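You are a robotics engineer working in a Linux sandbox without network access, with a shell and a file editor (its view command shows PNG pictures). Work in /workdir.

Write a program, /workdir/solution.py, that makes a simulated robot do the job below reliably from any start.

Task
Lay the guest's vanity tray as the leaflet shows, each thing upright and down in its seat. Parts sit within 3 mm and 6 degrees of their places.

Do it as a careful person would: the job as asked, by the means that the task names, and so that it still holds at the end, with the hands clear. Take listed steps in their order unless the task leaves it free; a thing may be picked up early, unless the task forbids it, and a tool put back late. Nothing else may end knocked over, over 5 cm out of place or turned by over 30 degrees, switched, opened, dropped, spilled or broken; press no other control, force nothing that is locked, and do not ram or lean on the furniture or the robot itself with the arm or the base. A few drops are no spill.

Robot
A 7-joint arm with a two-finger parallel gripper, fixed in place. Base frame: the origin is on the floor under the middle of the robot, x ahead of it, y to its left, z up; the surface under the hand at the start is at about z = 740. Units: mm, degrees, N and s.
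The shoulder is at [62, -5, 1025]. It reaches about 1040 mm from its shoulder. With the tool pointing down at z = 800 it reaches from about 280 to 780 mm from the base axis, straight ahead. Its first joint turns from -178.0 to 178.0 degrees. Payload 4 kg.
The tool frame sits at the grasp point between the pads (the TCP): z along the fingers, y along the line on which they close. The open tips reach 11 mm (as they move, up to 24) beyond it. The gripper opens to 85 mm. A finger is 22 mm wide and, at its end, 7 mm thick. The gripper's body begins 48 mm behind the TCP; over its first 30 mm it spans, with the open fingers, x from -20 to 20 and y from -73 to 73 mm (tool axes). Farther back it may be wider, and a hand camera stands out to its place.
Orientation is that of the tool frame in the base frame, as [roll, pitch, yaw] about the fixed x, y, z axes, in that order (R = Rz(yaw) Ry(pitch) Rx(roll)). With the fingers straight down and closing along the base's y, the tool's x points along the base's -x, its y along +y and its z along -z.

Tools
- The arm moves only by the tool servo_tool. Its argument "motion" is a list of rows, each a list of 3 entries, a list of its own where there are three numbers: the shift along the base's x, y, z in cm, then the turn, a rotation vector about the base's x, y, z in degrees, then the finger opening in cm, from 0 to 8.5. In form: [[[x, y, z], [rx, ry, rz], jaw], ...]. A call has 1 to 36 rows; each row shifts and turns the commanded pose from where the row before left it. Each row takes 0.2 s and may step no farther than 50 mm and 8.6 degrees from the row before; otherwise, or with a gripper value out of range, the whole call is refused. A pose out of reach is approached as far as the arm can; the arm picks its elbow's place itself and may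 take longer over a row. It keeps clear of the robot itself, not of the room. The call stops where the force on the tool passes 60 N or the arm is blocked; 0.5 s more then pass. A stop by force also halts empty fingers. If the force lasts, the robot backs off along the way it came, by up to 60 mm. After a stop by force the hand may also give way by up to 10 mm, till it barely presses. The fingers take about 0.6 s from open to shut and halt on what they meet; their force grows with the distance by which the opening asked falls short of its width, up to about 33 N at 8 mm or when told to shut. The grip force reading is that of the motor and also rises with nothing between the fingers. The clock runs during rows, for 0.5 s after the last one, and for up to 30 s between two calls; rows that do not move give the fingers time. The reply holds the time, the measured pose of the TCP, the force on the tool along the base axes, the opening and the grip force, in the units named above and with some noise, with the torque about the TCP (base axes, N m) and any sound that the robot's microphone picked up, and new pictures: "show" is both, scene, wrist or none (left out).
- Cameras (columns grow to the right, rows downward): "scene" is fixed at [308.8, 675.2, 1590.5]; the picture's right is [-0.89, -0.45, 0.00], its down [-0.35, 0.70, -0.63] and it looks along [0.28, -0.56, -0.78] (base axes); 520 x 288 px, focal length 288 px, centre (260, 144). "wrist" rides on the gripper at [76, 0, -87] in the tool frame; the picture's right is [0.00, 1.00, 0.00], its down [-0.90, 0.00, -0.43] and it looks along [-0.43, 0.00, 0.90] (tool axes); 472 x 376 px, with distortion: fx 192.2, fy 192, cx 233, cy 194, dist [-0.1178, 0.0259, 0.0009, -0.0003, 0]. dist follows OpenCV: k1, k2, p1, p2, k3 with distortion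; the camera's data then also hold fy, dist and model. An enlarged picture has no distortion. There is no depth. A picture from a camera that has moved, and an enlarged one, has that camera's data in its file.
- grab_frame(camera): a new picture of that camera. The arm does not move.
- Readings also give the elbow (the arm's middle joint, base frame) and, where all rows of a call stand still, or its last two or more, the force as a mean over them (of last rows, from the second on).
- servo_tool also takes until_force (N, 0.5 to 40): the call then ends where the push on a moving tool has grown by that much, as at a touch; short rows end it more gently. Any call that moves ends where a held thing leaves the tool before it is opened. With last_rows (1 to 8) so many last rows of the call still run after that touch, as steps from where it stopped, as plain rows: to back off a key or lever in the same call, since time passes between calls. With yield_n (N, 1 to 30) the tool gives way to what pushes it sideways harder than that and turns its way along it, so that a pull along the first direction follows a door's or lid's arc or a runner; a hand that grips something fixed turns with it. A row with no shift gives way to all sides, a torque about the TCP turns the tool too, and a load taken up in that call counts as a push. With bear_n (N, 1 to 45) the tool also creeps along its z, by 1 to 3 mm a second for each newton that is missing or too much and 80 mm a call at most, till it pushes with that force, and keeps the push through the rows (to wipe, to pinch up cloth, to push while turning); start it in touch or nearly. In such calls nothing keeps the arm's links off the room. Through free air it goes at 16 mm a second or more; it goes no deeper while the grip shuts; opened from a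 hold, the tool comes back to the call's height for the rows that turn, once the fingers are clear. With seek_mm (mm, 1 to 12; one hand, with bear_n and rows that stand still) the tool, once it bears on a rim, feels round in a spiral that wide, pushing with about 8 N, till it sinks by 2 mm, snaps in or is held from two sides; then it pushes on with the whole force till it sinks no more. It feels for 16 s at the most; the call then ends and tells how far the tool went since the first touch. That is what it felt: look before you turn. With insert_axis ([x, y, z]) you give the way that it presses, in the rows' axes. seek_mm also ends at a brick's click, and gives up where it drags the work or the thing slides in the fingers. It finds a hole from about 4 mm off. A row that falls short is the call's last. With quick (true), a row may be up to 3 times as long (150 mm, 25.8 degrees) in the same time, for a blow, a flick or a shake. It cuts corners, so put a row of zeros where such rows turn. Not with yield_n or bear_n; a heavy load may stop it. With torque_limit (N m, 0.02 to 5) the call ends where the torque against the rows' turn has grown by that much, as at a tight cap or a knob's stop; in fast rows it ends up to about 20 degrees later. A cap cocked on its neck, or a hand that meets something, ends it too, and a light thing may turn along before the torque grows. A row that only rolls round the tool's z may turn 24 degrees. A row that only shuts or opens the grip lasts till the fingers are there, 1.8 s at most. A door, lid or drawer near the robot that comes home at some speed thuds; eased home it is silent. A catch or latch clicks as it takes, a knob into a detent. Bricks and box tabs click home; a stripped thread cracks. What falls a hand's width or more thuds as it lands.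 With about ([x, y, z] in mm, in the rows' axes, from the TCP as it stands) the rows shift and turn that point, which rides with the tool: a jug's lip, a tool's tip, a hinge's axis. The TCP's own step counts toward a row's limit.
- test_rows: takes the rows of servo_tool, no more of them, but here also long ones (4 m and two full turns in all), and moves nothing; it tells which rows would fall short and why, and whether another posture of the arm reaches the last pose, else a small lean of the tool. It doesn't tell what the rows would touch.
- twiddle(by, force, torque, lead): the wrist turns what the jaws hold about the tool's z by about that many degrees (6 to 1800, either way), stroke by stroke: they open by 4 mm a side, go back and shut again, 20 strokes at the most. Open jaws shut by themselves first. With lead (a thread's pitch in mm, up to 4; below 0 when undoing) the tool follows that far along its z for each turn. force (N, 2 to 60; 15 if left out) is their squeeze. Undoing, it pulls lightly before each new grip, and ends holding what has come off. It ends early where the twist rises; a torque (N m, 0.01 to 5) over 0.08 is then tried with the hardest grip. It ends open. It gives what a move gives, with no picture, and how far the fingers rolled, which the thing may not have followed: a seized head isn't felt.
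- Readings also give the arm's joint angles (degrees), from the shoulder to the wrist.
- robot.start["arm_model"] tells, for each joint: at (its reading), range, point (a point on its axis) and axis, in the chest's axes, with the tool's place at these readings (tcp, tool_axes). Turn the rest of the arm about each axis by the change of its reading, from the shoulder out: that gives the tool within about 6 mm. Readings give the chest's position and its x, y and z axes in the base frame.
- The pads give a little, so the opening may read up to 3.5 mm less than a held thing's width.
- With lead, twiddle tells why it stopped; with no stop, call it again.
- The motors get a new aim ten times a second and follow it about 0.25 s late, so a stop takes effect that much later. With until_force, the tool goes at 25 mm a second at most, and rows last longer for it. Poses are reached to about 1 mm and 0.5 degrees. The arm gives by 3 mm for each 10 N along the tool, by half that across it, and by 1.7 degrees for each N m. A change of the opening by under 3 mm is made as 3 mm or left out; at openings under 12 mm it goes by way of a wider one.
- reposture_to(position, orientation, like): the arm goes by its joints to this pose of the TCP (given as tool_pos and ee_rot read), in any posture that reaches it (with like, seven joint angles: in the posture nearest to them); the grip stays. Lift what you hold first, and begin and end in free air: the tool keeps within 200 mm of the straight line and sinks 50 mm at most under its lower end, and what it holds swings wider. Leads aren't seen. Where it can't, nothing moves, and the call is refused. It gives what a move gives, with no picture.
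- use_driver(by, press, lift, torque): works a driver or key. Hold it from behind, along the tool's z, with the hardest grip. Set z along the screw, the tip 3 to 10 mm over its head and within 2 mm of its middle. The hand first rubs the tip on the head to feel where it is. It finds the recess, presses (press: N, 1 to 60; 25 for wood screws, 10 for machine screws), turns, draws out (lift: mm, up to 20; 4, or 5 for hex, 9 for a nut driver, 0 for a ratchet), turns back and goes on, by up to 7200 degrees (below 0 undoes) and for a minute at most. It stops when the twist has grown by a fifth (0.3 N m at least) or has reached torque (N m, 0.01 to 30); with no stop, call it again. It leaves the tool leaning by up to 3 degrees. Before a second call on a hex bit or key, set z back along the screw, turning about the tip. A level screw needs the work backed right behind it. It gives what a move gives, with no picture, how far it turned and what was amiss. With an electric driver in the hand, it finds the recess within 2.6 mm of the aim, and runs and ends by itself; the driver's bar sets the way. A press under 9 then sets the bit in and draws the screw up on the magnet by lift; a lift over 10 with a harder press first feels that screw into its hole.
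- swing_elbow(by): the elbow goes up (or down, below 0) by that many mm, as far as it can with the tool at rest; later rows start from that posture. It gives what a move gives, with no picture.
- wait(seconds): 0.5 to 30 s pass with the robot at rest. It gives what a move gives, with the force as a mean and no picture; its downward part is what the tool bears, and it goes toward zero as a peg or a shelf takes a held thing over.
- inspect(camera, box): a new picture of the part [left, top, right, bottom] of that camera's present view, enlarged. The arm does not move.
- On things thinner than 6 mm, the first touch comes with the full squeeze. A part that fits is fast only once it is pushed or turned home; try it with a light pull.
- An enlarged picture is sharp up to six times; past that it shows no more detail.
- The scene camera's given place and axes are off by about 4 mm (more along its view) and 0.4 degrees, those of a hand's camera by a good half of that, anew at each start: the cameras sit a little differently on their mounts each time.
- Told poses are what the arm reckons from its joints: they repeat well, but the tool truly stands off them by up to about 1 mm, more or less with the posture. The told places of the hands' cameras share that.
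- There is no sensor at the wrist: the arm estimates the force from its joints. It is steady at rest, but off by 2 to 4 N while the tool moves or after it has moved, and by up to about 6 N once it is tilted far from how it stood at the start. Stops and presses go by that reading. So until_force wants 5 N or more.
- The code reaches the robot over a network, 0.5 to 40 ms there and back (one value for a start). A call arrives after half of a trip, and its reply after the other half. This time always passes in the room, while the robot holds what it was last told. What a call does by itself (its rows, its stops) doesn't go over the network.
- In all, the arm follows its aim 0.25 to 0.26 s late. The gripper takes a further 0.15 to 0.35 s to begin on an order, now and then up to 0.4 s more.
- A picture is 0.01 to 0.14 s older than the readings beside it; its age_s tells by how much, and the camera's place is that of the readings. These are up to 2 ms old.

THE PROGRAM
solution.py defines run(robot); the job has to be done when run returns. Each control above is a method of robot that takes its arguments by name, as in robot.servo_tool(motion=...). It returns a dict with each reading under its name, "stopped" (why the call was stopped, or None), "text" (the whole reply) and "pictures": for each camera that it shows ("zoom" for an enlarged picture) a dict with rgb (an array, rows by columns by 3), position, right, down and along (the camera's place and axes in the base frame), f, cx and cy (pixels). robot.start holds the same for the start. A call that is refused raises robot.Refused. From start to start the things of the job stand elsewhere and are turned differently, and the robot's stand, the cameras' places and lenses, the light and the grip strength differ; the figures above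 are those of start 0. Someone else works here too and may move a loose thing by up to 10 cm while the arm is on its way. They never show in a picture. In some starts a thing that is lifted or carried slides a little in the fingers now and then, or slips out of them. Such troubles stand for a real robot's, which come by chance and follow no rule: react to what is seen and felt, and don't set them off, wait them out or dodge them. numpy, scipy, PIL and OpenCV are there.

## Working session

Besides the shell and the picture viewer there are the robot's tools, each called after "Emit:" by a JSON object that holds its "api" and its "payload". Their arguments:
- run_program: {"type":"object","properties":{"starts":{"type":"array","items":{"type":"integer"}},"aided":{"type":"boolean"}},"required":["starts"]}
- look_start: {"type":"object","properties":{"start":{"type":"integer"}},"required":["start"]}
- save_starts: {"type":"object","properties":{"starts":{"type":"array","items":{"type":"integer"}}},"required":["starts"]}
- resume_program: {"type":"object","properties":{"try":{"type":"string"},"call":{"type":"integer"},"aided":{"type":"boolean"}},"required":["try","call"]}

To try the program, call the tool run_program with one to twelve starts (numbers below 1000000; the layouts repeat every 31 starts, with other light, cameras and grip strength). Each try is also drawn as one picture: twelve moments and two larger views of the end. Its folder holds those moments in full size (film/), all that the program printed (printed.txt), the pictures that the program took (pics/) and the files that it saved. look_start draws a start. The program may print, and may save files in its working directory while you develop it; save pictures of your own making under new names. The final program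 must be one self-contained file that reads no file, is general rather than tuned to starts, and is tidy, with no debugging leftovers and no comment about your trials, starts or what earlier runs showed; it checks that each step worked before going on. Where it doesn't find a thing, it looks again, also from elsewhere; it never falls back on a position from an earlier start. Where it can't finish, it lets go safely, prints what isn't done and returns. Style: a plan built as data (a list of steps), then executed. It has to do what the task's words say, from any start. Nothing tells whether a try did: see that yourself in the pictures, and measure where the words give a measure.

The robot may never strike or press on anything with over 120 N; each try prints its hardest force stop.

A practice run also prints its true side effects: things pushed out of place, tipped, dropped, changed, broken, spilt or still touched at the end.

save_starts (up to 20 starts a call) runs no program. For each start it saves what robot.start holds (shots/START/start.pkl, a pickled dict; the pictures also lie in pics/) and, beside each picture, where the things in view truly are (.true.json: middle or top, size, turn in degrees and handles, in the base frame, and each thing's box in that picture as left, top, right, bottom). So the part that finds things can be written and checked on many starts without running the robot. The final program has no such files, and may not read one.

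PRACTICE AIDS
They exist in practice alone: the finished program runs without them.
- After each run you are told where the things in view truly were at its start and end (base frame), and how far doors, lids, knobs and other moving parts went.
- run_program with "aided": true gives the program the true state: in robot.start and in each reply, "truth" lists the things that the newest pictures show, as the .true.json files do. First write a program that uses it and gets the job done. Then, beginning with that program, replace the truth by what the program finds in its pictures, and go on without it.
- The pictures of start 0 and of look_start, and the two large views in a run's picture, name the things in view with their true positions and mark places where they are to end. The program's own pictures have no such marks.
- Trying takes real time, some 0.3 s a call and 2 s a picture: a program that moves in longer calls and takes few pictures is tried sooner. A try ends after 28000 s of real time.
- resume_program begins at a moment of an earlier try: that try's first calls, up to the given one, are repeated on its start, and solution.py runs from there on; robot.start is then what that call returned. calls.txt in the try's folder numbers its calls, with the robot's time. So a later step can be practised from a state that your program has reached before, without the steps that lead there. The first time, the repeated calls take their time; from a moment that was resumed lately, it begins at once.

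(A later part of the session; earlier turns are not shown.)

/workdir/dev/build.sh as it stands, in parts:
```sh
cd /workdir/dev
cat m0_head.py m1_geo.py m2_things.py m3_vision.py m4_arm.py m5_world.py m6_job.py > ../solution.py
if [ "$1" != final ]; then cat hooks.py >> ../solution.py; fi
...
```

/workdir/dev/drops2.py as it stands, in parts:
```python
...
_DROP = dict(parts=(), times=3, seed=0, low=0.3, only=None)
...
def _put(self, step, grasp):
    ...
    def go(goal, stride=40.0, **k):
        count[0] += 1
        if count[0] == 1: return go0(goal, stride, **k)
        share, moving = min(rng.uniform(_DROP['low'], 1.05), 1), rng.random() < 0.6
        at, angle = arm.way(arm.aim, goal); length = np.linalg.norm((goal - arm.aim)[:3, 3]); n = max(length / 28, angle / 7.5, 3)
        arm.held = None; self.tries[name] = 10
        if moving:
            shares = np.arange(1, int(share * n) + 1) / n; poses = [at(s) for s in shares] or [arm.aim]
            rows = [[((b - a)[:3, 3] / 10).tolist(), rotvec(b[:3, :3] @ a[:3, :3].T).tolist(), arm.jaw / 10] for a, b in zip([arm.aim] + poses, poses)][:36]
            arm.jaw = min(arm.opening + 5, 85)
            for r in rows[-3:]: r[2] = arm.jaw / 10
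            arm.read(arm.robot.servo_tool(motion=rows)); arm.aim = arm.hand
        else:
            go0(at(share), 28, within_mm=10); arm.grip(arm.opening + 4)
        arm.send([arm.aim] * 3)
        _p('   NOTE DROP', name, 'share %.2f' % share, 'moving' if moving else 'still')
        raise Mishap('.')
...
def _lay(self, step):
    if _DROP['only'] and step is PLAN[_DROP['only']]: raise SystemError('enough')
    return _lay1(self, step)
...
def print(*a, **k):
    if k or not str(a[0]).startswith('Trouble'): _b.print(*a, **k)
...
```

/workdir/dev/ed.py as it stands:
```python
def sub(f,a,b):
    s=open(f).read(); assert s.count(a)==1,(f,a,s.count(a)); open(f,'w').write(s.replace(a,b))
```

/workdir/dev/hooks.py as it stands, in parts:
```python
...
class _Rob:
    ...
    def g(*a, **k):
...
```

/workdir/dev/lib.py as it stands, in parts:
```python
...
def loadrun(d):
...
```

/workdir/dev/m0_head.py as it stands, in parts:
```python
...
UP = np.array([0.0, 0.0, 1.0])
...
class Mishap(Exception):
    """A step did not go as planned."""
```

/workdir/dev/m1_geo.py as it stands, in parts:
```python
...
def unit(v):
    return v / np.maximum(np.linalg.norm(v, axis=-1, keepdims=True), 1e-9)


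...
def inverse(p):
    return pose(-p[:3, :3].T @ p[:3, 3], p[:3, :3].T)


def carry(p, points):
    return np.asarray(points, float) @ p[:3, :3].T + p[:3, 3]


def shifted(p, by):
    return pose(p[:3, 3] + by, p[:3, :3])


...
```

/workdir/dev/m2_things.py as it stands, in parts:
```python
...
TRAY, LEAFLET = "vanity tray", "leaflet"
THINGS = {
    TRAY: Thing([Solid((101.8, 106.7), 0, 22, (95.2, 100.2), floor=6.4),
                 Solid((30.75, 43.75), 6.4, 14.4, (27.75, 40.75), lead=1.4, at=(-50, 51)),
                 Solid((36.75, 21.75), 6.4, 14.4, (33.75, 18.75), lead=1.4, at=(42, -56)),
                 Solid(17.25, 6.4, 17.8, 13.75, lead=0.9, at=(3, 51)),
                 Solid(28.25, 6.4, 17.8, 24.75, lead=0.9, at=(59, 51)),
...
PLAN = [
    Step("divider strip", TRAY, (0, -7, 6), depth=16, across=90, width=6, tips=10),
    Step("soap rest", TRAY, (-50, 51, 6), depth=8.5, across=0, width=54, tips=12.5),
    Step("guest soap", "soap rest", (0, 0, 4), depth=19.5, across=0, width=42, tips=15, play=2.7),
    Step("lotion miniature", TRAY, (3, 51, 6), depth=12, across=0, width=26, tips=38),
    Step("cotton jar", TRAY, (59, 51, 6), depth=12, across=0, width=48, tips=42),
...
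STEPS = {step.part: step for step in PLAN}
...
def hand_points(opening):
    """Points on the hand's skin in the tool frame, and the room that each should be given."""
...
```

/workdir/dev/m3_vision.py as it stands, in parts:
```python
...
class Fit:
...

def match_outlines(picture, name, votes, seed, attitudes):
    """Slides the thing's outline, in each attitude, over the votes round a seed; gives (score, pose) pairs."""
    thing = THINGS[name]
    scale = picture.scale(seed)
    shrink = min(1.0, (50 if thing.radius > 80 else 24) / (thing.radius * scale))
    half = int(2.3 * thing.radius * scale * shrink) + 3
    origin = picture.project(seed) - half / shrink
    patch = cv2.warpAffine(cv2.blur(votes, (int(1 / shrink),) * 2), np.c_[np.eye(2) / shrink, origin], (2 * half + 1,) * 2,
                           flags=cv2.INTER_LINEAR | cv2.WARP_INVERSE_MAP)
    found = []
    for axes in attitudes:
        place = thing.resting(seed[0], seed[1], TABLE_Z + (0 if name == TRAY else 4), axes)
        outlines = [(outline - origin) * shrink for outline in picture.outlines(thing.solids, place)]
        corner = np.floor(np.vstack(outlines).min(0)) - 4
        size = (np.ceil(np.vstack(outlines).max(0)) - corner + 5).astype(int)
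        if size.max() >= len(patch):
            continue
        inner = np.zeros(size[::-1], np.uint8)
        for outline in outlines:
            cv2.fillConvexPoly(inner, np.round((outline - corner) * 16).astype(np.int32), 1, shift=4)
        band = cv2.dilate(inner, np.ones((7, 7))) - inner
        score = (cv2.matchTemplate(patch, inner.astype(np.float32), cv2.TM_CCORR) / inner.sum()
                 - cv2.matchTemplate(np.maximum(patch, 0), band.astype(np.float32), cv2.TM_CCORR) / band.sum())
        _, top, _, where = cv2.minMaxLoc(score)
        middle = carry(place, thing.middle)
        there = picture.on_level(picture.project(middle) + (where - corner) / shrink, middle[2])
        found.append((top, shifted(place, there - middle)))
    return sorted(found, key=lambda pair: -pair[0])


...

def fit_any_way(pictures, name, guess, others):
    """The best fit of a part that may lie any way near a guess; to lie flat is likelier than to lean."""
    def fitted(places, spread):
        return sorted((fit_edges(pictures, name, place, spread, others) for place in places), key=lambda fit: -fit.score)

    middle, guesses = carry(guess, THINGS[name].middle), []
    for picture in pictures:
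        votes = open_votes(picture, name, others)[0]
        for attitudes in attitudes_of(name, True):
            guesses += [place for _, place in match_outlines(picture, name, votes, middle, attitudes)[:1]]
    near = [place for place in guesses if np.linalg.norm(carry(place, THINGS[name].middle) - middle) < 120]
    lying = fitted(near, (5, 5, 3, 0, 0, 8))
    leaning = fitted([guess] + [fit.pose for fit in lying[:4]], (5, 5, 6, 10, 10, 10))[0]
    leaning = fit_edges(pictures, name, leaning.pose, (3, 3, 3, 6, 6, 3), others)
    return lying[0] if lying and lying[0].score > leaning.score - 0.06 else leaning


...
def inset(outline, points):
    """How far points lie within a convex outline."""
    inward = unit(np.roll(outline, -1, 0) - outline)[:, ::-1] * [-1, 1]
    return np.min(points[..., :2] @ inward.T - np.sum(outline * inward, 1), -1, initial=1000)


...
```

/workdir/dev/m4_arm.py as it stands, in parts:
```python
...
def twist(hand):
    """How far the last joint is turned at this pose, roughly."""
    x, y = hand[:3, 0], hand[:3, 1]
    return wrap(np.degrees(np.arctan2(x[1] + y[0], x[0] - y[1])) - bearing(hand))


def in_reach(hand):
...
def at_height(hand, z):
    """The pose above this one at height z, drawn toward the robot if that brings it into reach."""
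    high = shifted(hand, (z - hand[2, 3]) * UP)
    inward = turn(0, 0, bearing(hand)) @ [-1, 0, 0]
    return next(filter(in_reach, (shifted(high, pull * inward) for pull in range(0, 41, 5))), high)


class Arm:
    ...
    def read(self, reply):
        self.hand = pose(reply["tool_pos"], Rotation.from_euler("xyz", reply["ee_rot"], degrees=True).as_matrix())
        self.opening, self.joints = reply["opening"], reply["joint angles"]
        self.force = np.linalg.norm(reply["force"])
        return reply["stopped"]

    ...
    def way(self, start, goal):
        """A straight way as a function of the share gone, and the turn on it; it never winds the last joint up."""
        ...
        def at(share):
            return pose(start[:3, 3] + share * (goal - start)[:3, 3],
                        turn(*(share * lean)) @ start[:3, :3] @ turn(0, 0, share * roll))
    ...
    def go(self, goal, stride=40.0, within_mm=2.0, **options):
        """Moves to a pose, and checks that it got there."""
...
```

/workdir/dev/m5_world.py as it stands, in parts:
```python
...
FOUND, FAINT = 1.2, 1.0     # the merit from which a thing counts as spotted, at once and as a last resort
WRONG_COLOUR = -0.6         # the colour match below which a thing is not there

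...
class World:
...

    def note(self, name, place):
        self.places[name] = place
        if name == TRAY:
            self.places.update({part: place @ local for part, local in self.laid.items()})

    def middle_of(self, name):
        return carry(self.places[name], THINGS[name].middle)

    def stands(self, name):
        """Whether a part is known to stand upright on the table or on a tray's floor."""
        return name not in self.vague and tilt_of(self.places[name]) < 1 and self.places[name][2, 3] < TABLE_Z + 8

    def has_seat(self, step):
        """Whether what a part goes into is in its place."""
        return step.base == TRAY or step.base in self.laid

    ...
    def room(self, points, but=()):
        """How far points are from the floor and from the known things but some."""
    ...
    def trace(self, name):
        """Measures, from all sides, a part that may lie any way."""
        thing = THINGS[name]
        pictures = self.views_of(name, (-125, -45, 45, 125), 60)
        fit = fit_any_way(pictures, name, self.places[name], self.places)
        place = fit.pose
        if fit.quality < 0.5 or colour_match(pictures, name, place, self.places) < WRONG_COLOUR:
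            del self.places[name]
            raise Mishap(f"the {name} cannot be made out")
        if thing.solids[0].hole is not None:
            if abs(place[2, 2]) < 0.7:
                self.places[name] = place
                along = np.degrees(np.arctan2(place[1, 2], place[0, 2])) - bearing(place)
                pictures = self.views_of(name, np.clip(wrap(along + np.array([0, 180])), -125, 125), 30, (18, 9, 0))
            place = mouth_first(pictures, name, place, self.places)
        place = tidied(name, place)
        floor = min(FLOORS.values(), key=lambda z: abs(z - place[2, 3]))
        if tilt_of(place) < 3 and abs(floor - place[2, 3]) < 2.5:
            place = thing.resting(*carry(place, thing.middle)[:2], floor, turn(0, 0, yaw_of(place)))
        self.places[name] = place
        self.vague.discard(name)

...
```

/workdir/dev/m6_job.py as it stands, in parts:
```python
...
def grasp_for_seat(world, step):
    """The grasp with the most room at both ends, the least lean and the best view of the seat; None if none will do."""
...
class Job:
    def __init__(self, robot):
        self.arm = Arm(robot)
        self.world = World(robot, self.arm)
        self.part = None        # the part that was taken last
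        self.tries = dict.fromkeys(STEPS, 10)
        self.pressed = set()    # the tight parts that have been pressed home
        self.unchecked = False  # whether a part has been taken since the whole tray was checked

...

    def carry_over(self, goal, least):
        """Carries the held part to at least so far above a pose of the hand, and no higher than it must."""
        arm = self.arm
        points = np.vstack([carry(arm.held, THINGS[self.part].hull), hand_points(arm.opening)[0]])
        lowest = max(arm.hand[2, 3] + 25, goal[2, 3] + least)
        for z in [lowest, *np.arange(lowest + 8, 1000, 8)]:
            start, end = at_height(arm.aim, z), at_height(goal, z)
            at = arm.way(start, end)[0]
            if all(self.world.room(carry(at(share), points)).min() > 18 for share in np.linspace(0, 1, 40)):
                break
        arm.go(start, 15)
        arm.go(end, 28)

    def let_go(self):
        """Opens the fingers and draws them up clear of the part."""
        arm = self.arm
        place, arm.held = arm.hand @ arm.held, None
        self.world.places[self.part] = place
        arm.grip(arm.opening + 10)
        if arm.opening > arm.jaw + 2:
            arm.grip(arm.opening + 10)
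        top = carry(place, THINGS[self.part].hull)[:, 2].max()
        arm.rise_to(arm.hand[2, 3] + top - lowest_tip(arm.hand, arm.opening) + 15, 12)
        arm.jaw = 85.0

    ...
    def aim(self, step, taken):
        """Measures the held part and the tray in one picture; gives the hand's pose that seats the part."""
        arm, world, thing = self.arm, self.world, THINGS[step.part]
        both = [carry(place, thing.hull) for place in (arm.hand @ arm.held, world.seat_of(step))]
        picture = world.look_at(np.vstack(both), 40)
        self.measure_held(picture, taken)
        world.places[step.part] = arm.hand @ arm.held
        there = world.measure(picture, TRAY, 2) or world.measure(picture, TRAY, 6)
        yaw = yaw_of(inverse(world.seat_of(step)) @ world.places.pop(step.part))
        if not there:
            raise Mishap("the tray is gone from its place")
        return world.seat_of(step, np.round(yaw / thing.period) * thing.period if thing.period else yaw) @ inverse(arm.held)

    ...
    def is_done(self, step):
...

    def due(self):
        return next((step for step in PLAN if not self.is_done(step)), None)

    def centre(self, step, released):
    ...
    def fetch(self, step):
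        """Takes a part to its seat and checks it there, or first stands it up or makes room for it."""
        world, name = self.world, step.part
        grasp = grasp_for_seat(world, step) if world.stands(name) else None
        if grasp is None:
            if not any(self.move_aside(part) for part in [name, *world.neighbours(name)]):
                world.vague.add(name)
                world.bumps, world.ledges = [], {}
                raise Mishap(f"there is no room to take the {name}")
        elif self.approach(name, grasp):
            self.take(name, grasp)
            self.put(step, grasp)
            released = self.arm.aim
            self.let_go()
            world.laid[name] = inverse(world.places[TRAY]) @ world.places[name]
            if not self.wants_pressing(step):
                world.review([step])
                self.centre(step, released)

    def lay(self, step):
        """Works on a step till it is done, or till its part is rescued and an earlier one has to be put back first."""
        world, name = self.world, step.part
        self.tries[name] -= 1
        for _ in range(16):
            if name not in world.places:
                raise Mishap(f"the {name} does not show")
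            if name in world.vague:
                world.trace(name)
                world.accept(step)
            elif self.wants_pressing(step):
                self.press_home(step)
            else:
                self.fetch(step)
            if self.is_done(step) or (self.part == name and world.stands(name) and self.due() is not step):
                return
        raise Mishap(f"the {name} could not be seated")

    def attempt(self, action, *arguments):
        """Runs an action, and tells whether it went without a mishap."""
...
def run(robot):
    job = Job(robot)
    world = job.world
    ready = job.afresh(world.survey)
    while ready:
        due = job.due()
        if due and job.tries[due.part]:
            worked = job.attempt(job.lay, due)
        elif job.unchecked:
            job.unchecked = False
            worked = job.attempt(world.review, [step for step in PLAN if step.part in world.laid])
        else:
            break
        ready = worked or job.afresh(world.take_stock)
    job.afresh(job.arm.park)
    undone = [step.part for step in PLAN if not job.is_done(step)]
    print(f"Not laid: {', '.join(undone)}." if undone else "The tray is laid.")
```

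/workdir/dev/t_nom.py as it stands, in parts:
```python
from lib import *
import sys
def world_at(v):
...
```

Emit:
{"api": "run_program", "payload": {"starts": [161,164,167,170], "aided": true}}

```text
start 161: the program ran to its end; ended at 1214 s after 579 calls; force stops 0; side effects: none; picture: runs/059_start161/film.png
truly, at the start (base frame, mm): vanity tray middle [591.0, 73.0, 751.0], turned -73.0 degrees; divider strip middle [561.0, 287.0, 762.0], turned -173.0 degrees; soap rest middle [490.0, 369.0, 756.0], turned -83.0 degrees; guest soap middle [609.0, 384.0, 760.0], turned -83.0 degrees; lotion miniature middle [592.0, -165.0, 785.0], turned -101.0 degrees; cotton jar middle [659.0, -273.0, 780.0], turned -101.0 degrees; jar stopper middle [570.0, -257.0, 759.0], turned -101.0 degrees; pumice stone middle [512.0, -188.0, 758.0], turned -101.0 degrees; rinsing cup middle [676.0, -181.0, 786.0], turned -101.0 degrees; jar parts tray middle [594.0, -213.0, 746.0], turned -101.0 degrees
truly, at the end (base frame, mm): vanity tray middle [592.0, 73.0, 751.0], turned -73.0 degrees; divider strip middle [585.0, 71.0, 764.0], turned 107.0 degrees; soap rest middle [627.0, 136.0, 758.0], turned -74.0 degrees; guest soap middle [627.0, 135.0, 766.0], turned -74.0 degrees; lotion miniature middle [642.0, 84.0, 787.0], turned -68.0 degrees; cotton jar middle [630.0, 127.0, 818.0], turned -146.0 degrees; jar stopper middle [570.0, -257.0, 759.0], turned -101.0 degrees; pumice stone middle [512.0, -188.0, 758.0], turned -101.0 degrees; rinsing cup middle [676.0, -181.0, 786.0], turned -101.0 degrees; soap parts tray middle [554.0, 342.0, 748.0], turned -83.0 degrees; jar parts tray middle [594.0, -213.0, 746.0], turned -101.0 degrees
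Not laid: cotton jar, jar stopper, pumice stone, rinsing cup.

start 164: the program ran to its end; ended at 883 s after 441 calls; force stops 0; side effects: none; picture: runs/059_start164/film.png
truly, at the start (base frame, mm): vanity tray middle [608.0, 221.0, 751.0], turned -99.0 degrees; divider strip middle [578.0, 463.0, 762.0], turned -174.0 degrees; soap rest middle [509.0, 547.0, 756.0], turned -84.0 degrees; guest soap middle [629.0, 559.0, 760.0], turned -84.0 degrees; lotion miniature middle [611.0, -5.0, 785.0], turned -106.0 degrees; cotton jar middle [668.0, -118.0, 780.0], turned -106.0 degrees; jar stopper middle [581.0, -94.0, 759.0], turned -106.0 degrees; pumice stone middle [529.0, -21.0, 758.0], turned -106.0 degrees; rinsing cup middle [693.0, -28.0, 786.0], turned -106.0 degrees; jar parts tray middle [608.0, -53.0, 746.0], turned -106.0 degrees
truly, at the end (base frame, mm): vanity tray middle [610.0, 221.0, 751.0], turned -99.0 degrees; divider strip middle [604.0, 223.0, 764.0], turned -99.0 degrees; soap rest middle [668.0, 264.0, 758.0], turned -99.0 degrees; guest soap middle [668.0, 264.0, 766.0], turned -99.0 degrees; lotion miniature middle [661.0, 211.0, 787.0], turned -85.0 degrees; cotton jar middle [652.0, 155.0, 782.0], turned 138.0 degrees; jar stopper middle [581.0, -94.0, 759.0], turned -106.0 degrees; pumice stone middle [515.0, -23.0, 758.0], turned -93.0 degrees; jar parts tray middle [608.0, -53.0, 746.0], turned -106.0 degrees; vanity tray leaflet middle [914.0, 252.0, 873.0], turned -96.0 degrees; soap parts tray middle [573.0, 518.0, 748.0], turned -84.0 degrees
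enough

start 167: the program ran to its end; ended at 1919 s after 1003 calls; force stops 0; side effects: vanity base on the floor; vanity divider on the floor; vanity base is still touched; picture: runs/059_start167/film.png
truly, at the start (base frame, mm): vanity tray middle [543.0, 135.0, 751.0], turned -88.0 degrees; divider strip middle [498.0, 335.0, 762.0], turned -169.0 degrees; soap rest middle [422.0, 411.0, 756.0], turned -79.0 degrees; guest soap middle [540.0, 435.0, 760.0], turned -79.0 degrees; lotion miniature middle [541.0, -86.0, 785.0], turned -86.0 degrees; cotton jar middle [633.0, -174.0, 780.0], turned -86.0 degrees; jar stopper middle [543.0, -180.0, 759.0], turned -86.0 degrees; pumice stone middle [469.0, -128.0, 758.0], turned -86.0 degrees; rinsing cup middle [626.0, -80.0, 786.0], turned -86.0 degrees; jar parts tray middle [555.0, -132.0, 746.0], turned -86.0 degrees
truly, at the end (base frame, mm): lotion miniature middle [670.0, 219.0, 781.0], turned -10.0 degrees; jar stopper middle [543.0, -180.0, 759.0], turned -86.0 degrees; pumice stone middle [469.0, -128.0, 758.0], turned -86.0 degrees; rinsing cup middle [626.0, -80.0, 786.0], turned -86.0 degrees; jar parts tray middle [555.0, -132.0, 746.0], turned -86.0 degrees; soap parts tray middle [488.0, 388.0, 748.0], turned -79.0 degrees; vanity tray leaflet middle [885.0, 191.0, 873.0], turned -73.0 degrees
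Not laid: lotion miniature, cotton jar, jar stopper, pumice stone, rinsing cup.

start 170: the program ran to its end; ended at 1518 s after 683 calls; force stops 0; side effects: none; picture: runs/059_start170/film.png
truly, at the start (base frame, mm): vanity tray middle [695.0, 97.0, 751.0], turned -74.0 degrees; divider strip middle [645.0, 340.0, 762.0], turned 161.0 degrees; soap rest middle [618.0, 444.0, 756.0], turned -109.0 degrees; guest soap middle [731.0, 405.0, 760.0], turned -109.0 degrees; lotion miniature middle [690.0, -137.0, 785.0], turned -81.0 degrees; cotton jar middle [789.0, -216.0, 780.0], turned -81.0 degrees; jar stopper middle [700.0, -231.0, 759.0], turned -81.0 degrees; pumice stone middle [622.0, -185.0, 758.0], turned -81.0 degrees; rinsing cup middle [774.0, -124.0, 786.0], turned -81.0 degrees
truly, at the end (base frame, mm): vanity tray middle [696.0, 97.0, 751.0], turned -74.0 degrees; divider strip middle [689.0, 94.0, 764.0], turned 106.0 degrees; soap rest middle [731.0, 159.0, 758.0], turned -74.0 degrees; guest soap middle [731.0, 159.0, 766.0], turned -74.0 degrees; lotion miniature middle [746.0, 109.0, 787.0], turned -50.0 degrees; cotton jar middle [625.0, -160.0, 808.0], turned 33.0 degrees; jar stopper middle [700.0, -231.0, 759.0], turned -81.0 degrees; pumice stone middle [625.0, -184.0, 758.0], turned -78.0 degrees; rinsing cup middle [774.0, -124.0, 786.0], turned -81.0 degrees; soap parts tray middle [663.0, 391.0, 748.0], turned -109.0 degrees
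Not laid: cotton jar, jar stopper, pumice stone, rinsing cup.
```

```bash
cd /workdir/dev; python3 cyc.py 059
```

```text
059_start161 Not laid: cotton jar, jar stopper, pumic
    jar #36 z764 t90 a
    jar #62 z774 t109 a
    jar #82 z818 t0 [cannot made out]x4 a [met something way] [guest soap cannot made] [cannot made out]x2 [does not show] [cannot made out]x2
059_start164 enough
    jar #44 z768 t90 a
    jar #66 z765 t89 
    jar #78 z765 t89 a
    jar #98 z768 t90 
    jar #110 z768 t90 ax3 OK
059_start167 Not laid: lotion miniature, cotton jar, 
    jar #39 z779 t58 a !miniature
    jar #59 z778 t85 A:miniature [part slipped out] A:miniaturex2 [lotion miniature does]x2 A:soap [part slipped out] [lotion miniature does] [met something way divi] A:soap [part slipped out] [lotion miniature does]x2 !strip !tray !strip !rest !tray !strip !rest [tray gone place]
059_start170 Not laid: cotton jar, jar stopper, pumic
    jar #38 z774 t79 a
    jar #58 z790 t0 a
    jar #76 z779 t97 a
    jar #96 z782 t65 a
    jar #116 z808 t0 [cannot made out]x10
```

```bash
cd /workdir/runs; md5sum ../solution.py; f=059_start167/dbg.txt; n=$(grep -n 'MOVED vanity tray' $f | head -1 | cut -d: -f1); echo $n; sed -n "$((n-70)),$((n+25))p" $f | grep -vE 'fit |^seated|spot ' | cut -c1-190 | tail -60
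```

```text
73cb49ae84157b0933a41ee4dee2a112  ../solution.py
2200
take_stock
  #607 t=1195 13 [488.0, -177.5, 1021.0] [179.8, -20.3, -20.0] F [-0.4, 0.1, 0.2] op 84.6 J-31,9,-9,104,1,45,1  
  #608 pic 223
  #609 t=1198 8 [512.1, 90.9, 1020.1] [179.9, -20.1, 10.1] F [-1.0, -1.8, 1.0] op 84.6 J-7,10,-22,104,7,46,-8  
  #610 pic 224
  #611 t=1200 8 [398.2, 333.9, 1019.9] [-179.9, -19.9, 40.0] F [-0.3, -0.4, -0.2] op 84.6 J15,14,-37,101,16,48,-19  
  #612 pic 225
review
  #613 t=1205 18 [402.9, 101.8, 904.7] [-179.9, 0.1, -56.8] F [-0.5, -0.2, 1.0] op 84.6 J7,17,-10,114,4,47,-77  
  #614 pic 226
  #615 t=1208 13 [418.3, 150.7, 905.2] [179.9, -0.2, 23.0] F [-0.5, -0.8, -0.1] op 84.6 J0,23,-30,109,15,51,-15  
  #616 pic 227
  #617 t=1211 13 [373.3, 174.4, 905.3] [179.7, 0.0, 102.7] F [0.7, 0.2, -0.3] op 84.6 J-10,26,-53,113,27,52,45  
  #618 pic 228
   NOTE seated false guest soap
   NOTE seated false divider strip
lay divider strip
trace divider strip
  #619 t=1215 9 [346.6, 151.5, 904.6] [-179.8, 0.1, 148.0] F [-0.7, 0.7, 0.8] op 84.6 J-22,30,-69,119,35,55,81  
  #620 pic 229
  #621 t=1218 13 [386.7, 163.7, 905.4] [179.9, 0.1, 68.0] F [-0.3, -1.1, 0.6] op 84.6 J-5,24,-43,112,21,51,19  
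  #622 pic 230
  #623 t=1222 15 [405.4, 120.7, 905.1] [-179.8, -0.1, -21.9] F [-0.5, 0.0, -0.5] op 84.6 J3,19,-20,113,8,48,-50  
  #624 pic 231
  #625 t=1225 13 [368.2, 101.1, 905.5] [-179.9, 0.2, -102.0] F [0.3, -1.0, -0.3] op 84.6 J16,13,-2,120,0,45,-120  
  #626 pic 232
grasp_for_seat divider strip
   -> lean 0 opening 18 target [374.7, 132.4, 746.0] yaw 83.5 tilt 0.0
approach divider strip
  #627 t=1233 27 [372.5, 133.4, 905.1] [179.8, 0.0, 83.8] F [-0.8, -0.4, 1.0] op 17.6 J-12,21,-45,117,20,49,39  
  #628 pic 233
  #629 t=1235 4 [372.8, 135.3, 816.6] [179.8, 0.1, 83.7] F [-1.5, 0.6, 8.2] op 17.9 J-2,31,-34,123,32,33,27  
      MOVED divider strip [373.0, 134.0, 766.0] yaw -97.0 tilt 7 [747.0, 784.0] was [373.0, 134.0, 766.0]
  #630 t=1236 1 [372.3, 134.3, 814.0] [179.9, -0.2, 83.3] F [-1.1, 2.3, 9.4] op 18.3 J-2,31,-34,123,32,33,27  
  #631 pic 234
  #632 t=1238 9 until=8 [370.9, 134.1, 799.7] [179.7, -0.2, 83.5] F [-2.3, 0.9, 3.8] op 19.9 J0,33,-31,125,35,30,25 stopped in row 6: 
MISHAP approach the fingers met something on the way to the divider strip
free_hand
  #633 t=1239 1 [370.9, 134.5, 799.9] [179.7, -0.1, 83.4] F [-1.5, 0.3, 3.4] op 31.6 J0,33,-31,125,35,30,25  
      MOVED vanity tray [390.0, 131.0, 751.0] yaw -96.0 tilt 0 [740.0, 762.0] was [381.0, 132.0, 751.0]
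      MOVED divider strip [382.0, 133.0, 765.0] yaw -96.0 tilt 5 [747.0, 784.0] was [373.0, 134.0, 765.0]
      MOVED soap rest [446.0, 176.0, 758.0] yaw -96.0 tilt 0 [746.0, 770.0] was [438.0, 176.0, 758.0]
      MOVED guest soap [449.0, 176.0, 766.0] yaw -96.0 tilt 0 [750.0, 782.0] was [441.0, 176.0, 766.0]
      MOVED cotton jar [406.0, 115.0, 776.0] yaw -11.0 tilt 83 [739.0, 814.0] was [397.0, 115.0, 776.0]
  #634 t=1241 7 [371.6, 133.0, 905.3] [-179.7, 0.0, 83.4] F [-0.2, 0.0, -1.1] op 29.6 J-12,21,-44,116,19,49,39  
take_stock
  #635 t=1245 19 [488.6, -177.9, 1020.8] [-179.3, -20.0, -20.1] F [-1.0, -0.3, 0.3] op 85.0 J-37,10,-15,103,1,46,1  
  #636 pic 235
  #637 t=1247 8 [512.5, 90.4, 1020.4] [-180.0, -19.9, 10.0] F [-1.0, -0.3, 0.5] op 85.0 J-14,11,-31,103,10,46,-11  
  #638 pic 236
  #639 t=1250 8 [398.8, 334.8, 1020.4] [-179.7, -20.0, 40.0] F [-0.3, -2.0, 0.2] op 85.0 J11,16,-43,101,19,48,-22  
  #640 pic 237
review
  #641 t=1254 18 [409.4, 99.2, 905.6] [-179.8, 0.0, -58.2] F [-0.9, 0.0, 1.0] op 85.0 J3,18,-15,113,6,48,-80  
  #642 pic 238
  #643 t=1257 13 [426.4, 148.1, 905.1] [-180.0, -0.2, 22.0] F [-0.1, -1.8, 0.1] op 85.0 J-4,26,-36,107,19,52,-19  
  #644 pic 239
  #645 t=1260 13 [381.1, 171.6, 905.5] [-180.0, -0.2, 102.2] F [0.2, -0.9, 0.6] op 85.0 J-14,30,-59,112,31,55,41  
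  #646 pic 240
```

View /workdir/runs/059_start167/film.png

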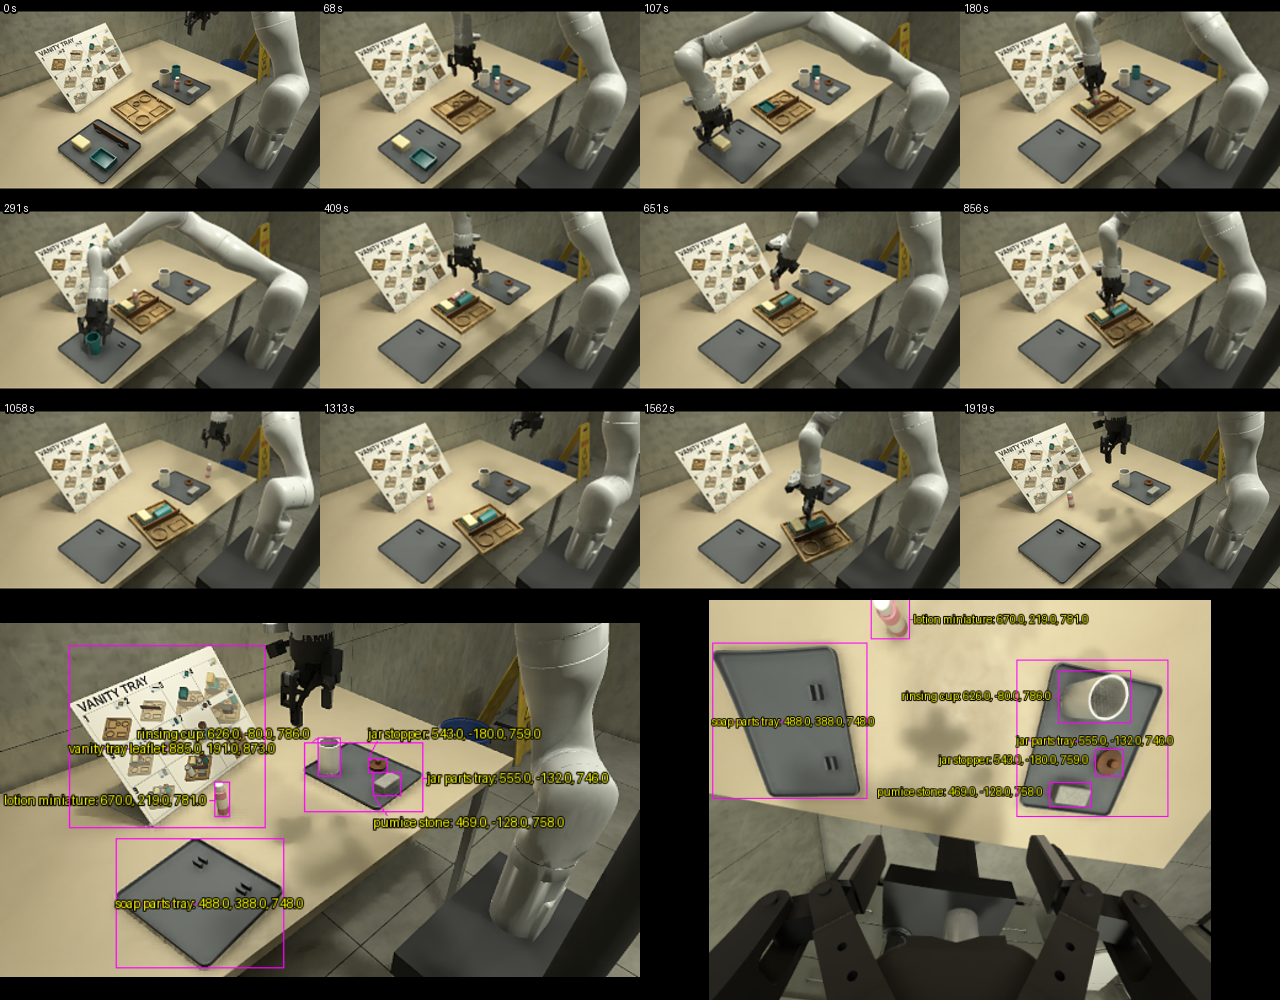

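```bash
cd /workdir/runs; f=059_start167/dbg.txt; n=$(grep -n 'NOTE DROP' $f | sed -n 2p | cut -d: -f1); sed -n "$n,2200p" $f | grep -E 'vanity tray \[|MISHAP|^move_aside|NOTE (lean|no grasp)|^take |^lay|^put|-> lean' | grep -v 'fit ' | cut -c1-130 | head -60; echo; sed -n "$n,2200p" $f | grep -vE 'fit |^seated|spot | pic ' | grep -A12 -m1 '^take guest' | cut -c1-170
```

```text
MISHAP lay .
lay lotion miniature
move_aside lotion miniature
   NOTE lean 0 opening 50.2 target [485.0, 405.0, 744.0] yaw 133.6 tilt 0.0
take lotion miniature
      TRUTH vanity tray [541.0, 135.0, 751.0] yaw -89.0 tilt 0 [740.0, 762.0] was [543.0, 135.0, 751.0]
MISHAP set_down the part slipped out of the fingers
lay divider strip
lay lotion miniature
move_aside lotion miniature
   NOTE lean 75 opening 43.0 target [645.0, -295.0, 740.0] yaw 63.2 tilt 0.0
take lotion miniature
   -> lean 0 opening 50 target [592.4, 132.9, 746.0] yaw 46.5 tilt 0.0
take lotion miniature
put lotion miniature
      TRUTH vanity tray [537.0, 135.0, 751.0] yaw -89.0 tilt 0 [740.0, 762.0] was [541.0, 135.0, 751.0]
      TRUTH vanity tray [534.0, 135.0, 751.0] yaw -89.0 tilt 0 [740.0, 762.0] was [537.0, 135.0, 751.0]
      TRUTH vanity tray [531.0, 135.0, 751.0] yaw -89.0 tilt 0 [740.0, 762.0] was [534.0, 135.0, 751.0]
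      TRUTH vanity tray [529.0, 135.0, 751.0] yaw -89.0 tilt 0 [740.0, 762.0] was [531.0, 135.0, 751.0]
move_aside lotion miniature
   NOTE lean 0 opening 50.2 target [565.0, -365.0, 740.0] yaw 84.1 tilt 0.0
take lotion miniature
   -> lean 30 opening 50 target [580.4, 131.7, 746.0] yaw 45.5 tilt 0.0
take lotion miniature
put lotion miniature
      TRUTH vanity tray [525.0, 135.0, 751.0] yaw -90.0 tilt 0 [740.0, 762.0] was [529.0, 135.0, 751.0]
      TRUTH vanity tray [521.0, 135.0, 751.0] yaw -90.0 tilt 0 [740.0, 762.0] was [525.0, 135.0, 751.0]
      TRUTH vanity tray [517.0, 135.0, 751.0] yaw -90.0 tilt 0 [740.0, 762.0] was [520.0, 135.0, 751.0]
      TRUTH vanity tray [514.0, 135.0, 751.0] yaw -91.0 tilt 0 [740.0, 762.0] was [517.0, 135.0, 751.0]
      TRUTH vanity tray [512.0, 135.0, 751.0] yaw -91.0 tilt 0 [740.0, 762.0] was [514.0, 135.0, 751.0]
      TRUTH vanity tray [509.0, 135.0, 751.0] yaw -91.0 tilt 0 [740.0, 762.0] was [512.0, 135.0, 751.0]
      TRUTH vanity tray [505.0, 135.0, 751.0] yaw -92.0 tilt 0 [740.0, 762.0] was [509.0, 135.0, 751.0]
      TRUTH vanity tray [502.0, 136.0, 751.0] yaw -92.0 tilt 0 [740.0, 762.0] was [505.0, 135.0, 751.0]
      TRUTH vanity tray [500.0, 136.0, 751.0] yaw -92.0 tilt 0 [740.0, 762.0] was [502.0, 136.0, 751.0]
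      TRUTH vanity tray [498.0, 136.0, 751.0] yaw -92.0 tilt 0 [740.0, 762.0] was [500.0, 136.0, 751.0]
      TRUTH vanity tray [494.0, 136.0, 751.0] yaw -93.0 tilt 0 [740.0, 762.0] was [498.0, 136.0, 751.0]
      TRUTH vanity tray [490.0, 137.0, 751.0] yaw -93.0 tilt 0 [740.0, 762.0] was [494.0, 136.0, 751.0]
      TRUTH vanity tray [487.0, 137.0, 751.0] yaw -94.0 tilt 0 [740.0, 762.0] was [490.0, 137.0, 751.0]
      TRUTH vanity tray [485.0, 137.0, 751.0] yaw -94.0 tilt 0 [740.0, 762.0] was [487.0, 137.0, 751.0]
      TRUTH vanity tray [481.0, 138.0, 751.0] yaw -94.0 tilt 0 [740.0, 762.0] was [484.0, 137.0, 751.0]
      TRUTH vanity tray [477.0, 138.0, 751.0] yaw -95.0 tilt 0 [740.0, 762.0] was [481.0, 138.0, 751.0]
      TRUTH vanity tray [474.0, 138.0, 751.0] yaw -95.0 tilt 0 [740.0, 762.0] was [477.0, 138.0, 751.0]
      TRUTH vanity tray [476.0, 136.0, 751.0] yaw -94.0 tilt 0 [740.0, 762.0] was [474.0, 138.0, 751.0]
      TRUTH vanity tray [469.0, 136.0, 751.0] yaw -94.0 tilt 0 [740.0, 762.0] was [476.0, 136.0, 751.0]
MISHAP put the lotion miniature does not go into its seat
lay guest soap
lay lotion miniature
   -> lean 5 opening 50 target [520.3, 128.5, 746.0] yaw 41.1 tilt 0.0
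take lotion miniature
put lotion miniature
      TRUTH vanity tray [467.0, 136.0, 751.0] yaw -94.0 tilt 0 [740.0, 762.0] was [469.0, 136.0, 751.0]
      TRUTH vanity tray [464.0, 136.0, 751.0] yaw -94.0 tilt 0 [740.0, 762.0] was [467.0, 136.0, 751.0]
      TRUTH vanity tray [462.0, 135.0, 751.0] yaw -95.0 tilt 0 [740.0, 762.0] was [464.0, 136.0, 751.0]
      TRUTH vanity tray [457.0, 136.0, 751.0] yaw -95.0 tilt 0 [740.0, 762.0] was [461.0, 136.0, 751.0]
      TRUTH vanity tray [455.0, 136.0, 751.0] yaw -95.0 tilt 0 [740.0, 762.0] was [457.0, 136.0, 751.0]
      TRUTH vanity tray [452.0, 136.0, 751.0] yaw -95.0 tilt 0 [740.0, 762.0] was [455.0, 136.0, 751.0]
      TRUTH vanity tray [453.0, 134.0, 751.0] yaw -95.0 tilt 0 [740.0, 762.0] was [452.0, 136.0, 751.0]
      TRUTH vanity tray [450.0, 133.0, 751.0] yaw -95.0 tilt 0 [740.0, 762.0] was [453.0, 134.0, 751.0]
      TRUTH vanity tray [447.0, 133.0, 751.0] yaw -95.0 tilt 0 [740.0, 762.0] was [450.0, 133.0, 751.0]
      TRUTH vanity tray [445.0, 133.0, 751.0] yaw -95.0 tilt 0 [740.0, 762.0] was [447.0, 133.0, 751.0]

take guest soap
  #489 t=968 1 [486.7, 172.2, 788.4] [179.9, 0.1, 83.3] F [0.3, -1.1, 1.1] op 67.9 J7,42,-22,102,24,40,40  
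set_down
  #490 t=970 7 [487.0, 172.1, 853.3] [179.9, 0.1, 83.3] F [-0.9, -0.5, -0.8] op 67.9 J4,36,-26,99,20,49,43  
      TRUTH guest soap [487.0, 172.0, 831.0] yaw -97.0 tilt 0 [815.0, 847.0] was [487.0, 172.0, 766.0]
  #491 t=972 12 [670.0, 105.3, 853.0] [-179.8, 0.2, 9.9] F [-0.7, 0.5, -0.2] op 58.1 J6,52,-6,61,4,67,-2 stopped in row 12 
      STOP stopped in row 12: the held thing left the tool; the commanded pose is now the measured one
      TRUTH guest soap [664.0, 107.0, 756.0] yaw -160.0 tilt 0 [740.0, 772.0] was [487.0, 172.0, 831.0]
MISHAP set_down the part slipped out of the fingers
free_hand
  #492 t=974 1 [669.9, 105.4, 853.1] [-179.8, 0.2, 9.9] F [-0.7, 0.6, -0.2] op 67.9 J6,52,-6,61,4,67,-2  
  #493 t=975 4 [669.6, 105.7, 905.5] [-179.8, 0.2, 9.9] F [0.2, -0.9, -0.3] op 67.9 J7,49,-6,56,4,74,-2  
take_stock
```

```bash
cd /workdir/dev; python3 - <<'E'
from ed import sub
f='m3_vision.py'
sub(f,'''def match_outlines(picture, name, votes, seed, attitudes):
    """Slides the thing's outline, in each attitude, over the votes round a seed; gives (score, pose) pairs."""''',
'''def match_outlines(picture, name, votes, seed, attitudes, perch=0):
    """Slides the thing's outline, in each attitude, over the votes round a seed; gives (score, pose) pairs.

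    `perch` is how far above the floor the thing is taken to rest.
    """''')
sub(f,"TABLE_Z + (0 if name == TRAY else 4), axes)","TABLE_Z + (0 if name == TRAY else 4) + perch, axes)")
sub(f,'''def fit_any_way(pictures, name, guess, others):
    """The best fit of a part that may lie any way near a guess; to lie flat is likelier than to lean."""''',
'''def fit_any_way(pictures, name, guess, others, perch):
    """The best fit of a part that may lie any way near a guess, at that height; to lie flat is likelier than to lean."""''')
sub(f,"match_outlines(picture, name, votes, middle, attitudes)[:1]]","match_outlines(picture, name, votes, middle, attitudes, perch)[:1]]")

f='m5_world.py'
sub(f,'''WRONG_COLOUR = -0.6 ''','''PERCHES = (16, 32, 48, 80)  # the heights above the floor at which a part may have come to rest on other things
WRONG_COLOUR = -0.6 ''')
sub(f,'''        fit = fit_any_way(pictures, name, self.places[name], self.places)
''','''        fit = fit_any_way(pictures, name, self.places[name], self.places, 0)
        for perch in PERCHES:
            if fit.quality < 0.65:
                higher = fit_any_way(pictures, name, self.places[name], self.places, perch)
                fit = higher if higher.score > fit.score + 0.03 else fit
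''')
sub(f,'''
    def note(self, name, place):
        self.places[name] = place
''','''        self.creep = np.zeros(2)    # the sum of the tray's small shifts, which come from the hand's pushes

    def note(self, name, place):
        shift = (place - self.places.get(name, place))[:2, 3]
        if name == TRAY and np.linalg.norm(shift) < 12:
            self.creep += shift
        self.places[name] = place
''')
sub(f,'''    def has_seat(self, step):''','''    def is_astray(self, name):
        """Whether a part is known to be neither in its seat nor standing ready beside the vanity tray."""
        if name in self.laid or name not in self.places:
            return False
        return not self.stands(name) or np.abs(carry(inverse(self.places[TRAY]), self.middle_of(name))).max() < 100

    def is_tray_creeping(self):
        return np.linalg.norm(self.creep) > 40

    def has_seat(self, step):''')

f='m6_job.py'
sub(f,"dict.fromkeys(STEPS, 10)","dict.fromkeys(STEPS, 12)")
sub(f,'''        if not there:
            raise Mishap("the tray is gone from its place")
''','''        if not there or world.is_tray_creeping():
            raise Mishap("the tray does not stay in its place")
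''')
sub(f,'''    def due(self):
        return next((step for step in PLAN if not self.is_done(step)), None)
''','''    def agenda(self):
        """The steps left to do. Those whose parts are astray come first, and take turns."""
        def urgency(step):
            return self.world.is_astray(step.part) * (1 + self.tries[step.part] + 2 * (step.part == self.part))
        return sorted((step for step in PLAN if not self.is_done(step)), key=urgency, reverse=True)

    def may_be_seated(self, step):
        """Whether the part stands upright, the steps before it are done, and no other part is astray."""
        return (self.world.stands(step.part) and all(map(self.is_done, PLAN[:PLAN.index(step)]))
                and not any(self.world.is_astray(name) for name in STEPS if name != step.part))
''')
sub(f,"grasp_for_seat(world, step) if world.stands(name) else None","grasp_for_seat(world, step) if self.may_be_seated(step) else None")
sub(f,'''        """Works on a step till it is done, or till its part is rescued and an earlier one has to be put back first."""''',
'''        """Works on a step till it is done, or till its part stands ready and another step has to come first."""''')
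sub(f,'''            if self.is_done(step) or (self.part == name and world.stands(name) and self.due() is not step):''',
'''            if self.is_done(step) or (not world.is_astray(name) and self.agenda()[0] is not step):''')
sub(f,'''        due = job.due()
        if due and job.tries[due.part]:
            worked = job.attempt(job.lay, due)
''','''        agenda = job.agenda()
        if agenda and job.tries[agenda[0].part] and not world.is_tray_creeping():
            worked = job.attempt(job.lay, agenda[0])
''')
sub('drops2.py',"self.tries[name] = 10","self.tries[name] = 11")
sub('drops2.py',"if _DROP['only'] and step is PLAN[_DROP['only']]:","if _DROP['only'] and all(map(self.is_done, PLAN[:_DROP['only']])):")
E
tail -22 m6_job.py
cat > t_tr3.py <<'E'
# offline: redo every trace of the given runs, compare with the truth
from t_nom import *
import os
def traces(L):
    i=0
    while i<len(L):
        if L[i].get('stack',[''])[-1:]==['trace']:
            j=i
            while j<len(L)-1 and L[j+1]['stack'][-1:]==['trace'] and [f[4] for f in L[j+1]['fits']][:30]==[f[4] for f in L[i]['fits']][:30] and j-i<3: j+=1
            if L[i]['fits'] and len(L[i]['fits'])>5: yield i,L[i:j+1],L[i]['fits'][0][0]
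            i=j
        i+=1
if __name__=='__main__':
  for pat in sys.argv[1:]:
   for d in sorted(glob.glob('/workdir/runs/'+pat+'*/log.pkl')):
    L=loadrun(d.split('/')[-2]); seen=set()
    for i,V,n in traces(L):
        T=next((v['T'][n] for v in V if n in v['T']),None)
        if T is None or (n,tuple(np.array(T['centre'])//3)) in seen or n not in V[0]['places']: continue
        seen.add((n,tuple(np.array(T['centre'])//3))); P=[v['P'] for v in V]; pl=V[0]['places']; t=time.process_time()
        first=fit=fit_any_way(P,n,pl[n],pl,0)
        for perch in PERCHES:
            if fit.quality<.65:
                h=fit_any_way(P,n,pl[n],pl,perch); fit=h if h.score>fit.score+.03 else fit
        e=lambda f: np.linalg.norm(carry(f.pose,THINGS[n].middle)-T['centre'])
        if first.quality<.65 or e(fit)>3.5: print(d[14:-8],i,n[:9],'z%d t%d'%(T['centre'][2],T['tilt']),'guess %.0f'%e(Fit(pl[n])),'| %.1f q%.2f | %.1f q%.2f'%(e(first),first.quality,e(fit),fit.quality),'%.0fs'%(time.process_time()-t),'BAD' if e(fit)>3.5 or fit.quality<.5 else '',flush=True)
E
(timeout 560 python3 t_tr3.py 057 058 > /tmp/a.txt & timeout 560 python3 t_tr3.py 059 > /tmp/b.txt; wait); cat /tmp/a.txt /tmp/b.txt
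```

```text
    def afresh(self, action):
        """Runs an action with the hand free, a few times if need be; tells whether it worked."""
        return any(self.attempt(self.free_hand) and self.attempt(action) for _ in range(5))


def run(robot):
    job = Job(robot)
    world = job.world
    ready = job.afresh(world.survey)
    while ready:
        agenda = job.agenda()
        if agenda and job.tries[agenda[0].part] and not world.is_tray_creeping():
            worked = job.attempt(job.lay, agenda[0])
        elif job.unchecked:
            job.unchecked = False
            worked = job.attempt(world.review, [step for step in PLAN if step.part in world.laid])
        else:
            break
        ready = worked or job.afresh(world.take_stock)
    job.afresh(job.arm.park)
    undone = [step.part for step in PLAN if not job.is_done(step)]
    print(f"Not laid: {', '.join(undone)}." if undone else "The tray is laid.")
057_start169 35 lotion mi z803 t0 guess 32 | 17.8 q0.49 | 1.6 q0.79 11s 
057_start172 66 cotton ja z865 t0 guess 144 | 153.9 q0.20 | 153.9 q0.20 22s BAD
058_start166 53 lotion mi z753 t91 guess 4 | 2.0 q0.60 | 2.0 q0.60 21s 
059_start161 92 cotton ja z818 t0 guess 80 | 54.4 q0.43 | 0.6 q0.79 16s 
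059_start161 164 guest soa z766 t0 guess 9 | 18.0 q0.39 | 15.2 q0.49 12s BAD
059_start161 174 cotton ja z818 t0 guess 56 | 66.0 q0.41 | 0.6 q0.78 16s 
059_start170 128 cotton ja z808 t0 guess 28 | 27.7 q0.23 | 0.9 q0.85 10s 
```

```bash
cd /workdir/dev; python3 - <<'E'
from ed import sub
s=open('m6_job.py').read()
a,b=s.index('    def carry_over('),s.index('    def let_go(')
s=s[:a]+'''    def carry_over(self, goal, least):
        """Carries the held part to at least so far above a pose of the hand, round tall things rather than over them."""
        arm, world = self.arm, self.world
        points = np.vstack([carry(arm.held, THINGS[self.part].hull), hand_points(arm.opening)[0]])
        lowest = max(arm.hand[2, 3] + 25, goal[2, 3] + least)
        aside = unit(np.cross(UP, (goal - arm.aim)[:3, 3]))
        choices = product([lowest, *np.arange(lowest + 8, 1000, 8)], (0, -50, 50, -90, 90))
        for z, detour in sorted(choices, key=lambda choice: choice[0] + abs(choice[1]) / 3):
            stops = [at_height(arm.aim, z), at_height(goal, z)]
            if detour:
                stops.insert(1, shifted(arm.way(*stops)[0](0.35), detour * aside))
                if not in_reach(stops[1]) or inset(world.table, stops[1][:3, 3]) < 100:
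                    continue
            legs = [arm.way(start, end)[0] for start, end in zip(stops, stops[1:])]
            if all(world.room(carry(at(share), points)).min() > 18 for at in legs for share in np.linspace(0, 1, 40)):
                break
        else:
            stops = [at_height(arm.aim, 1000), at_height(goal, 1000)]
        arm.go(stops[0], 15)
        for stop in stops[1:]:
            arm.go(stop, 28)

'''+s[b:]
open('m6_job.py','w').write(s)
E
cat > t_carry.py <<'E'
from t_nom import *
R={}
for d in sorted(glob.glob('/workdir/runs/'+sys.argv[1]+'*/log.pkl')):
    L=loadrun(d.split('/')[-2]); seen=set()
    for i,v in enumerate(L):
        if v['stack']==['lay','approach'] and v['fits']:
            n=v['fits'][0][0]
            if n in seen or n not in v['places']: continue
            seen.add(n); w=world_at(v); st=STEPS[n]; g=grasp_for_seat(w,st)
            j=Job.__new__(Job); a=Arm.__new__(Arm); j.arm=a; j.world=w; j.part=n; p=w.places.pop(n)
            a.hand=a.aim=p@g.grip; a.held=inverse(g.grip); a.opening=g.width; a.joints=[0]*6+[twist(a.hand)]; S=[]; a.go=lambda s,k: S.append(s)
            t=time.process_time(); j.carry_over(g.target@g.grip,st.depth+14)
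            R.setdefault(n,[]).append('%d%s'%((S[0]@a.held)[2,3]-740,'*'*(len(S)-2))); R.setdefault('cpu',[]).append(time.process_time()-t)
print('cpu max %.1f'%max(R.pop('cpu')))
for n in R: print(n,' '.join(R[n]))
E
python3 t_carry.py 024 > /tmp/a.txt & python3 t_carry.py 025 > /tmp/b.txt; wait; cat /tmp/a.txt /tmp/b.txt
```

```text
cpu max 0.6
divider strip 44 44 44 44 44 44 44 44 44 44 44 44
soap rest 60 60 60 62 60 61 60 62 60 60 60 60
guest soap 51 59 51 59 51 59 51 51 51 67 59 59
lotion miniature 64 48 56 48 48 48 64 64 48 48 48 56
cotton jar 104 112 104 112 56* 56* 112 64* 56* 48* 48* 64*
jar stopper 108 100 108 100 100 100 108 100 100 108 100 100
pumice stone 44 44 44 60 52 44 44 44 60 52 44 44
rinsing cup 64 64* 64* 64* 64* 64* 64 64 64* 64* 64* 64*
cpu max 0.6
divider strip 44 44 44 44 44 44 44 44 44 44 44 44
soap rest 60 60 61 60 60 60 60 60 60 61 60 60
guest soap 59 59 59 59 51 51 59 51 59 59 51 59
lotion miniature 64 48 63 48 64 48 48 64 48 48 56 48
cotton jar 64* 64* 112 56* 104 48* 104 112 48* 112 112 64*
jar stopper 108 100 108 100 108 100 108 108 100 100 108 100
pumice stone 44 45 45 60 44 60 60 44 61 52 44 61
rinsing cup 64* 64* 64* 64* 64 64* 64* 64* 64* 64* 64* 64*
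```

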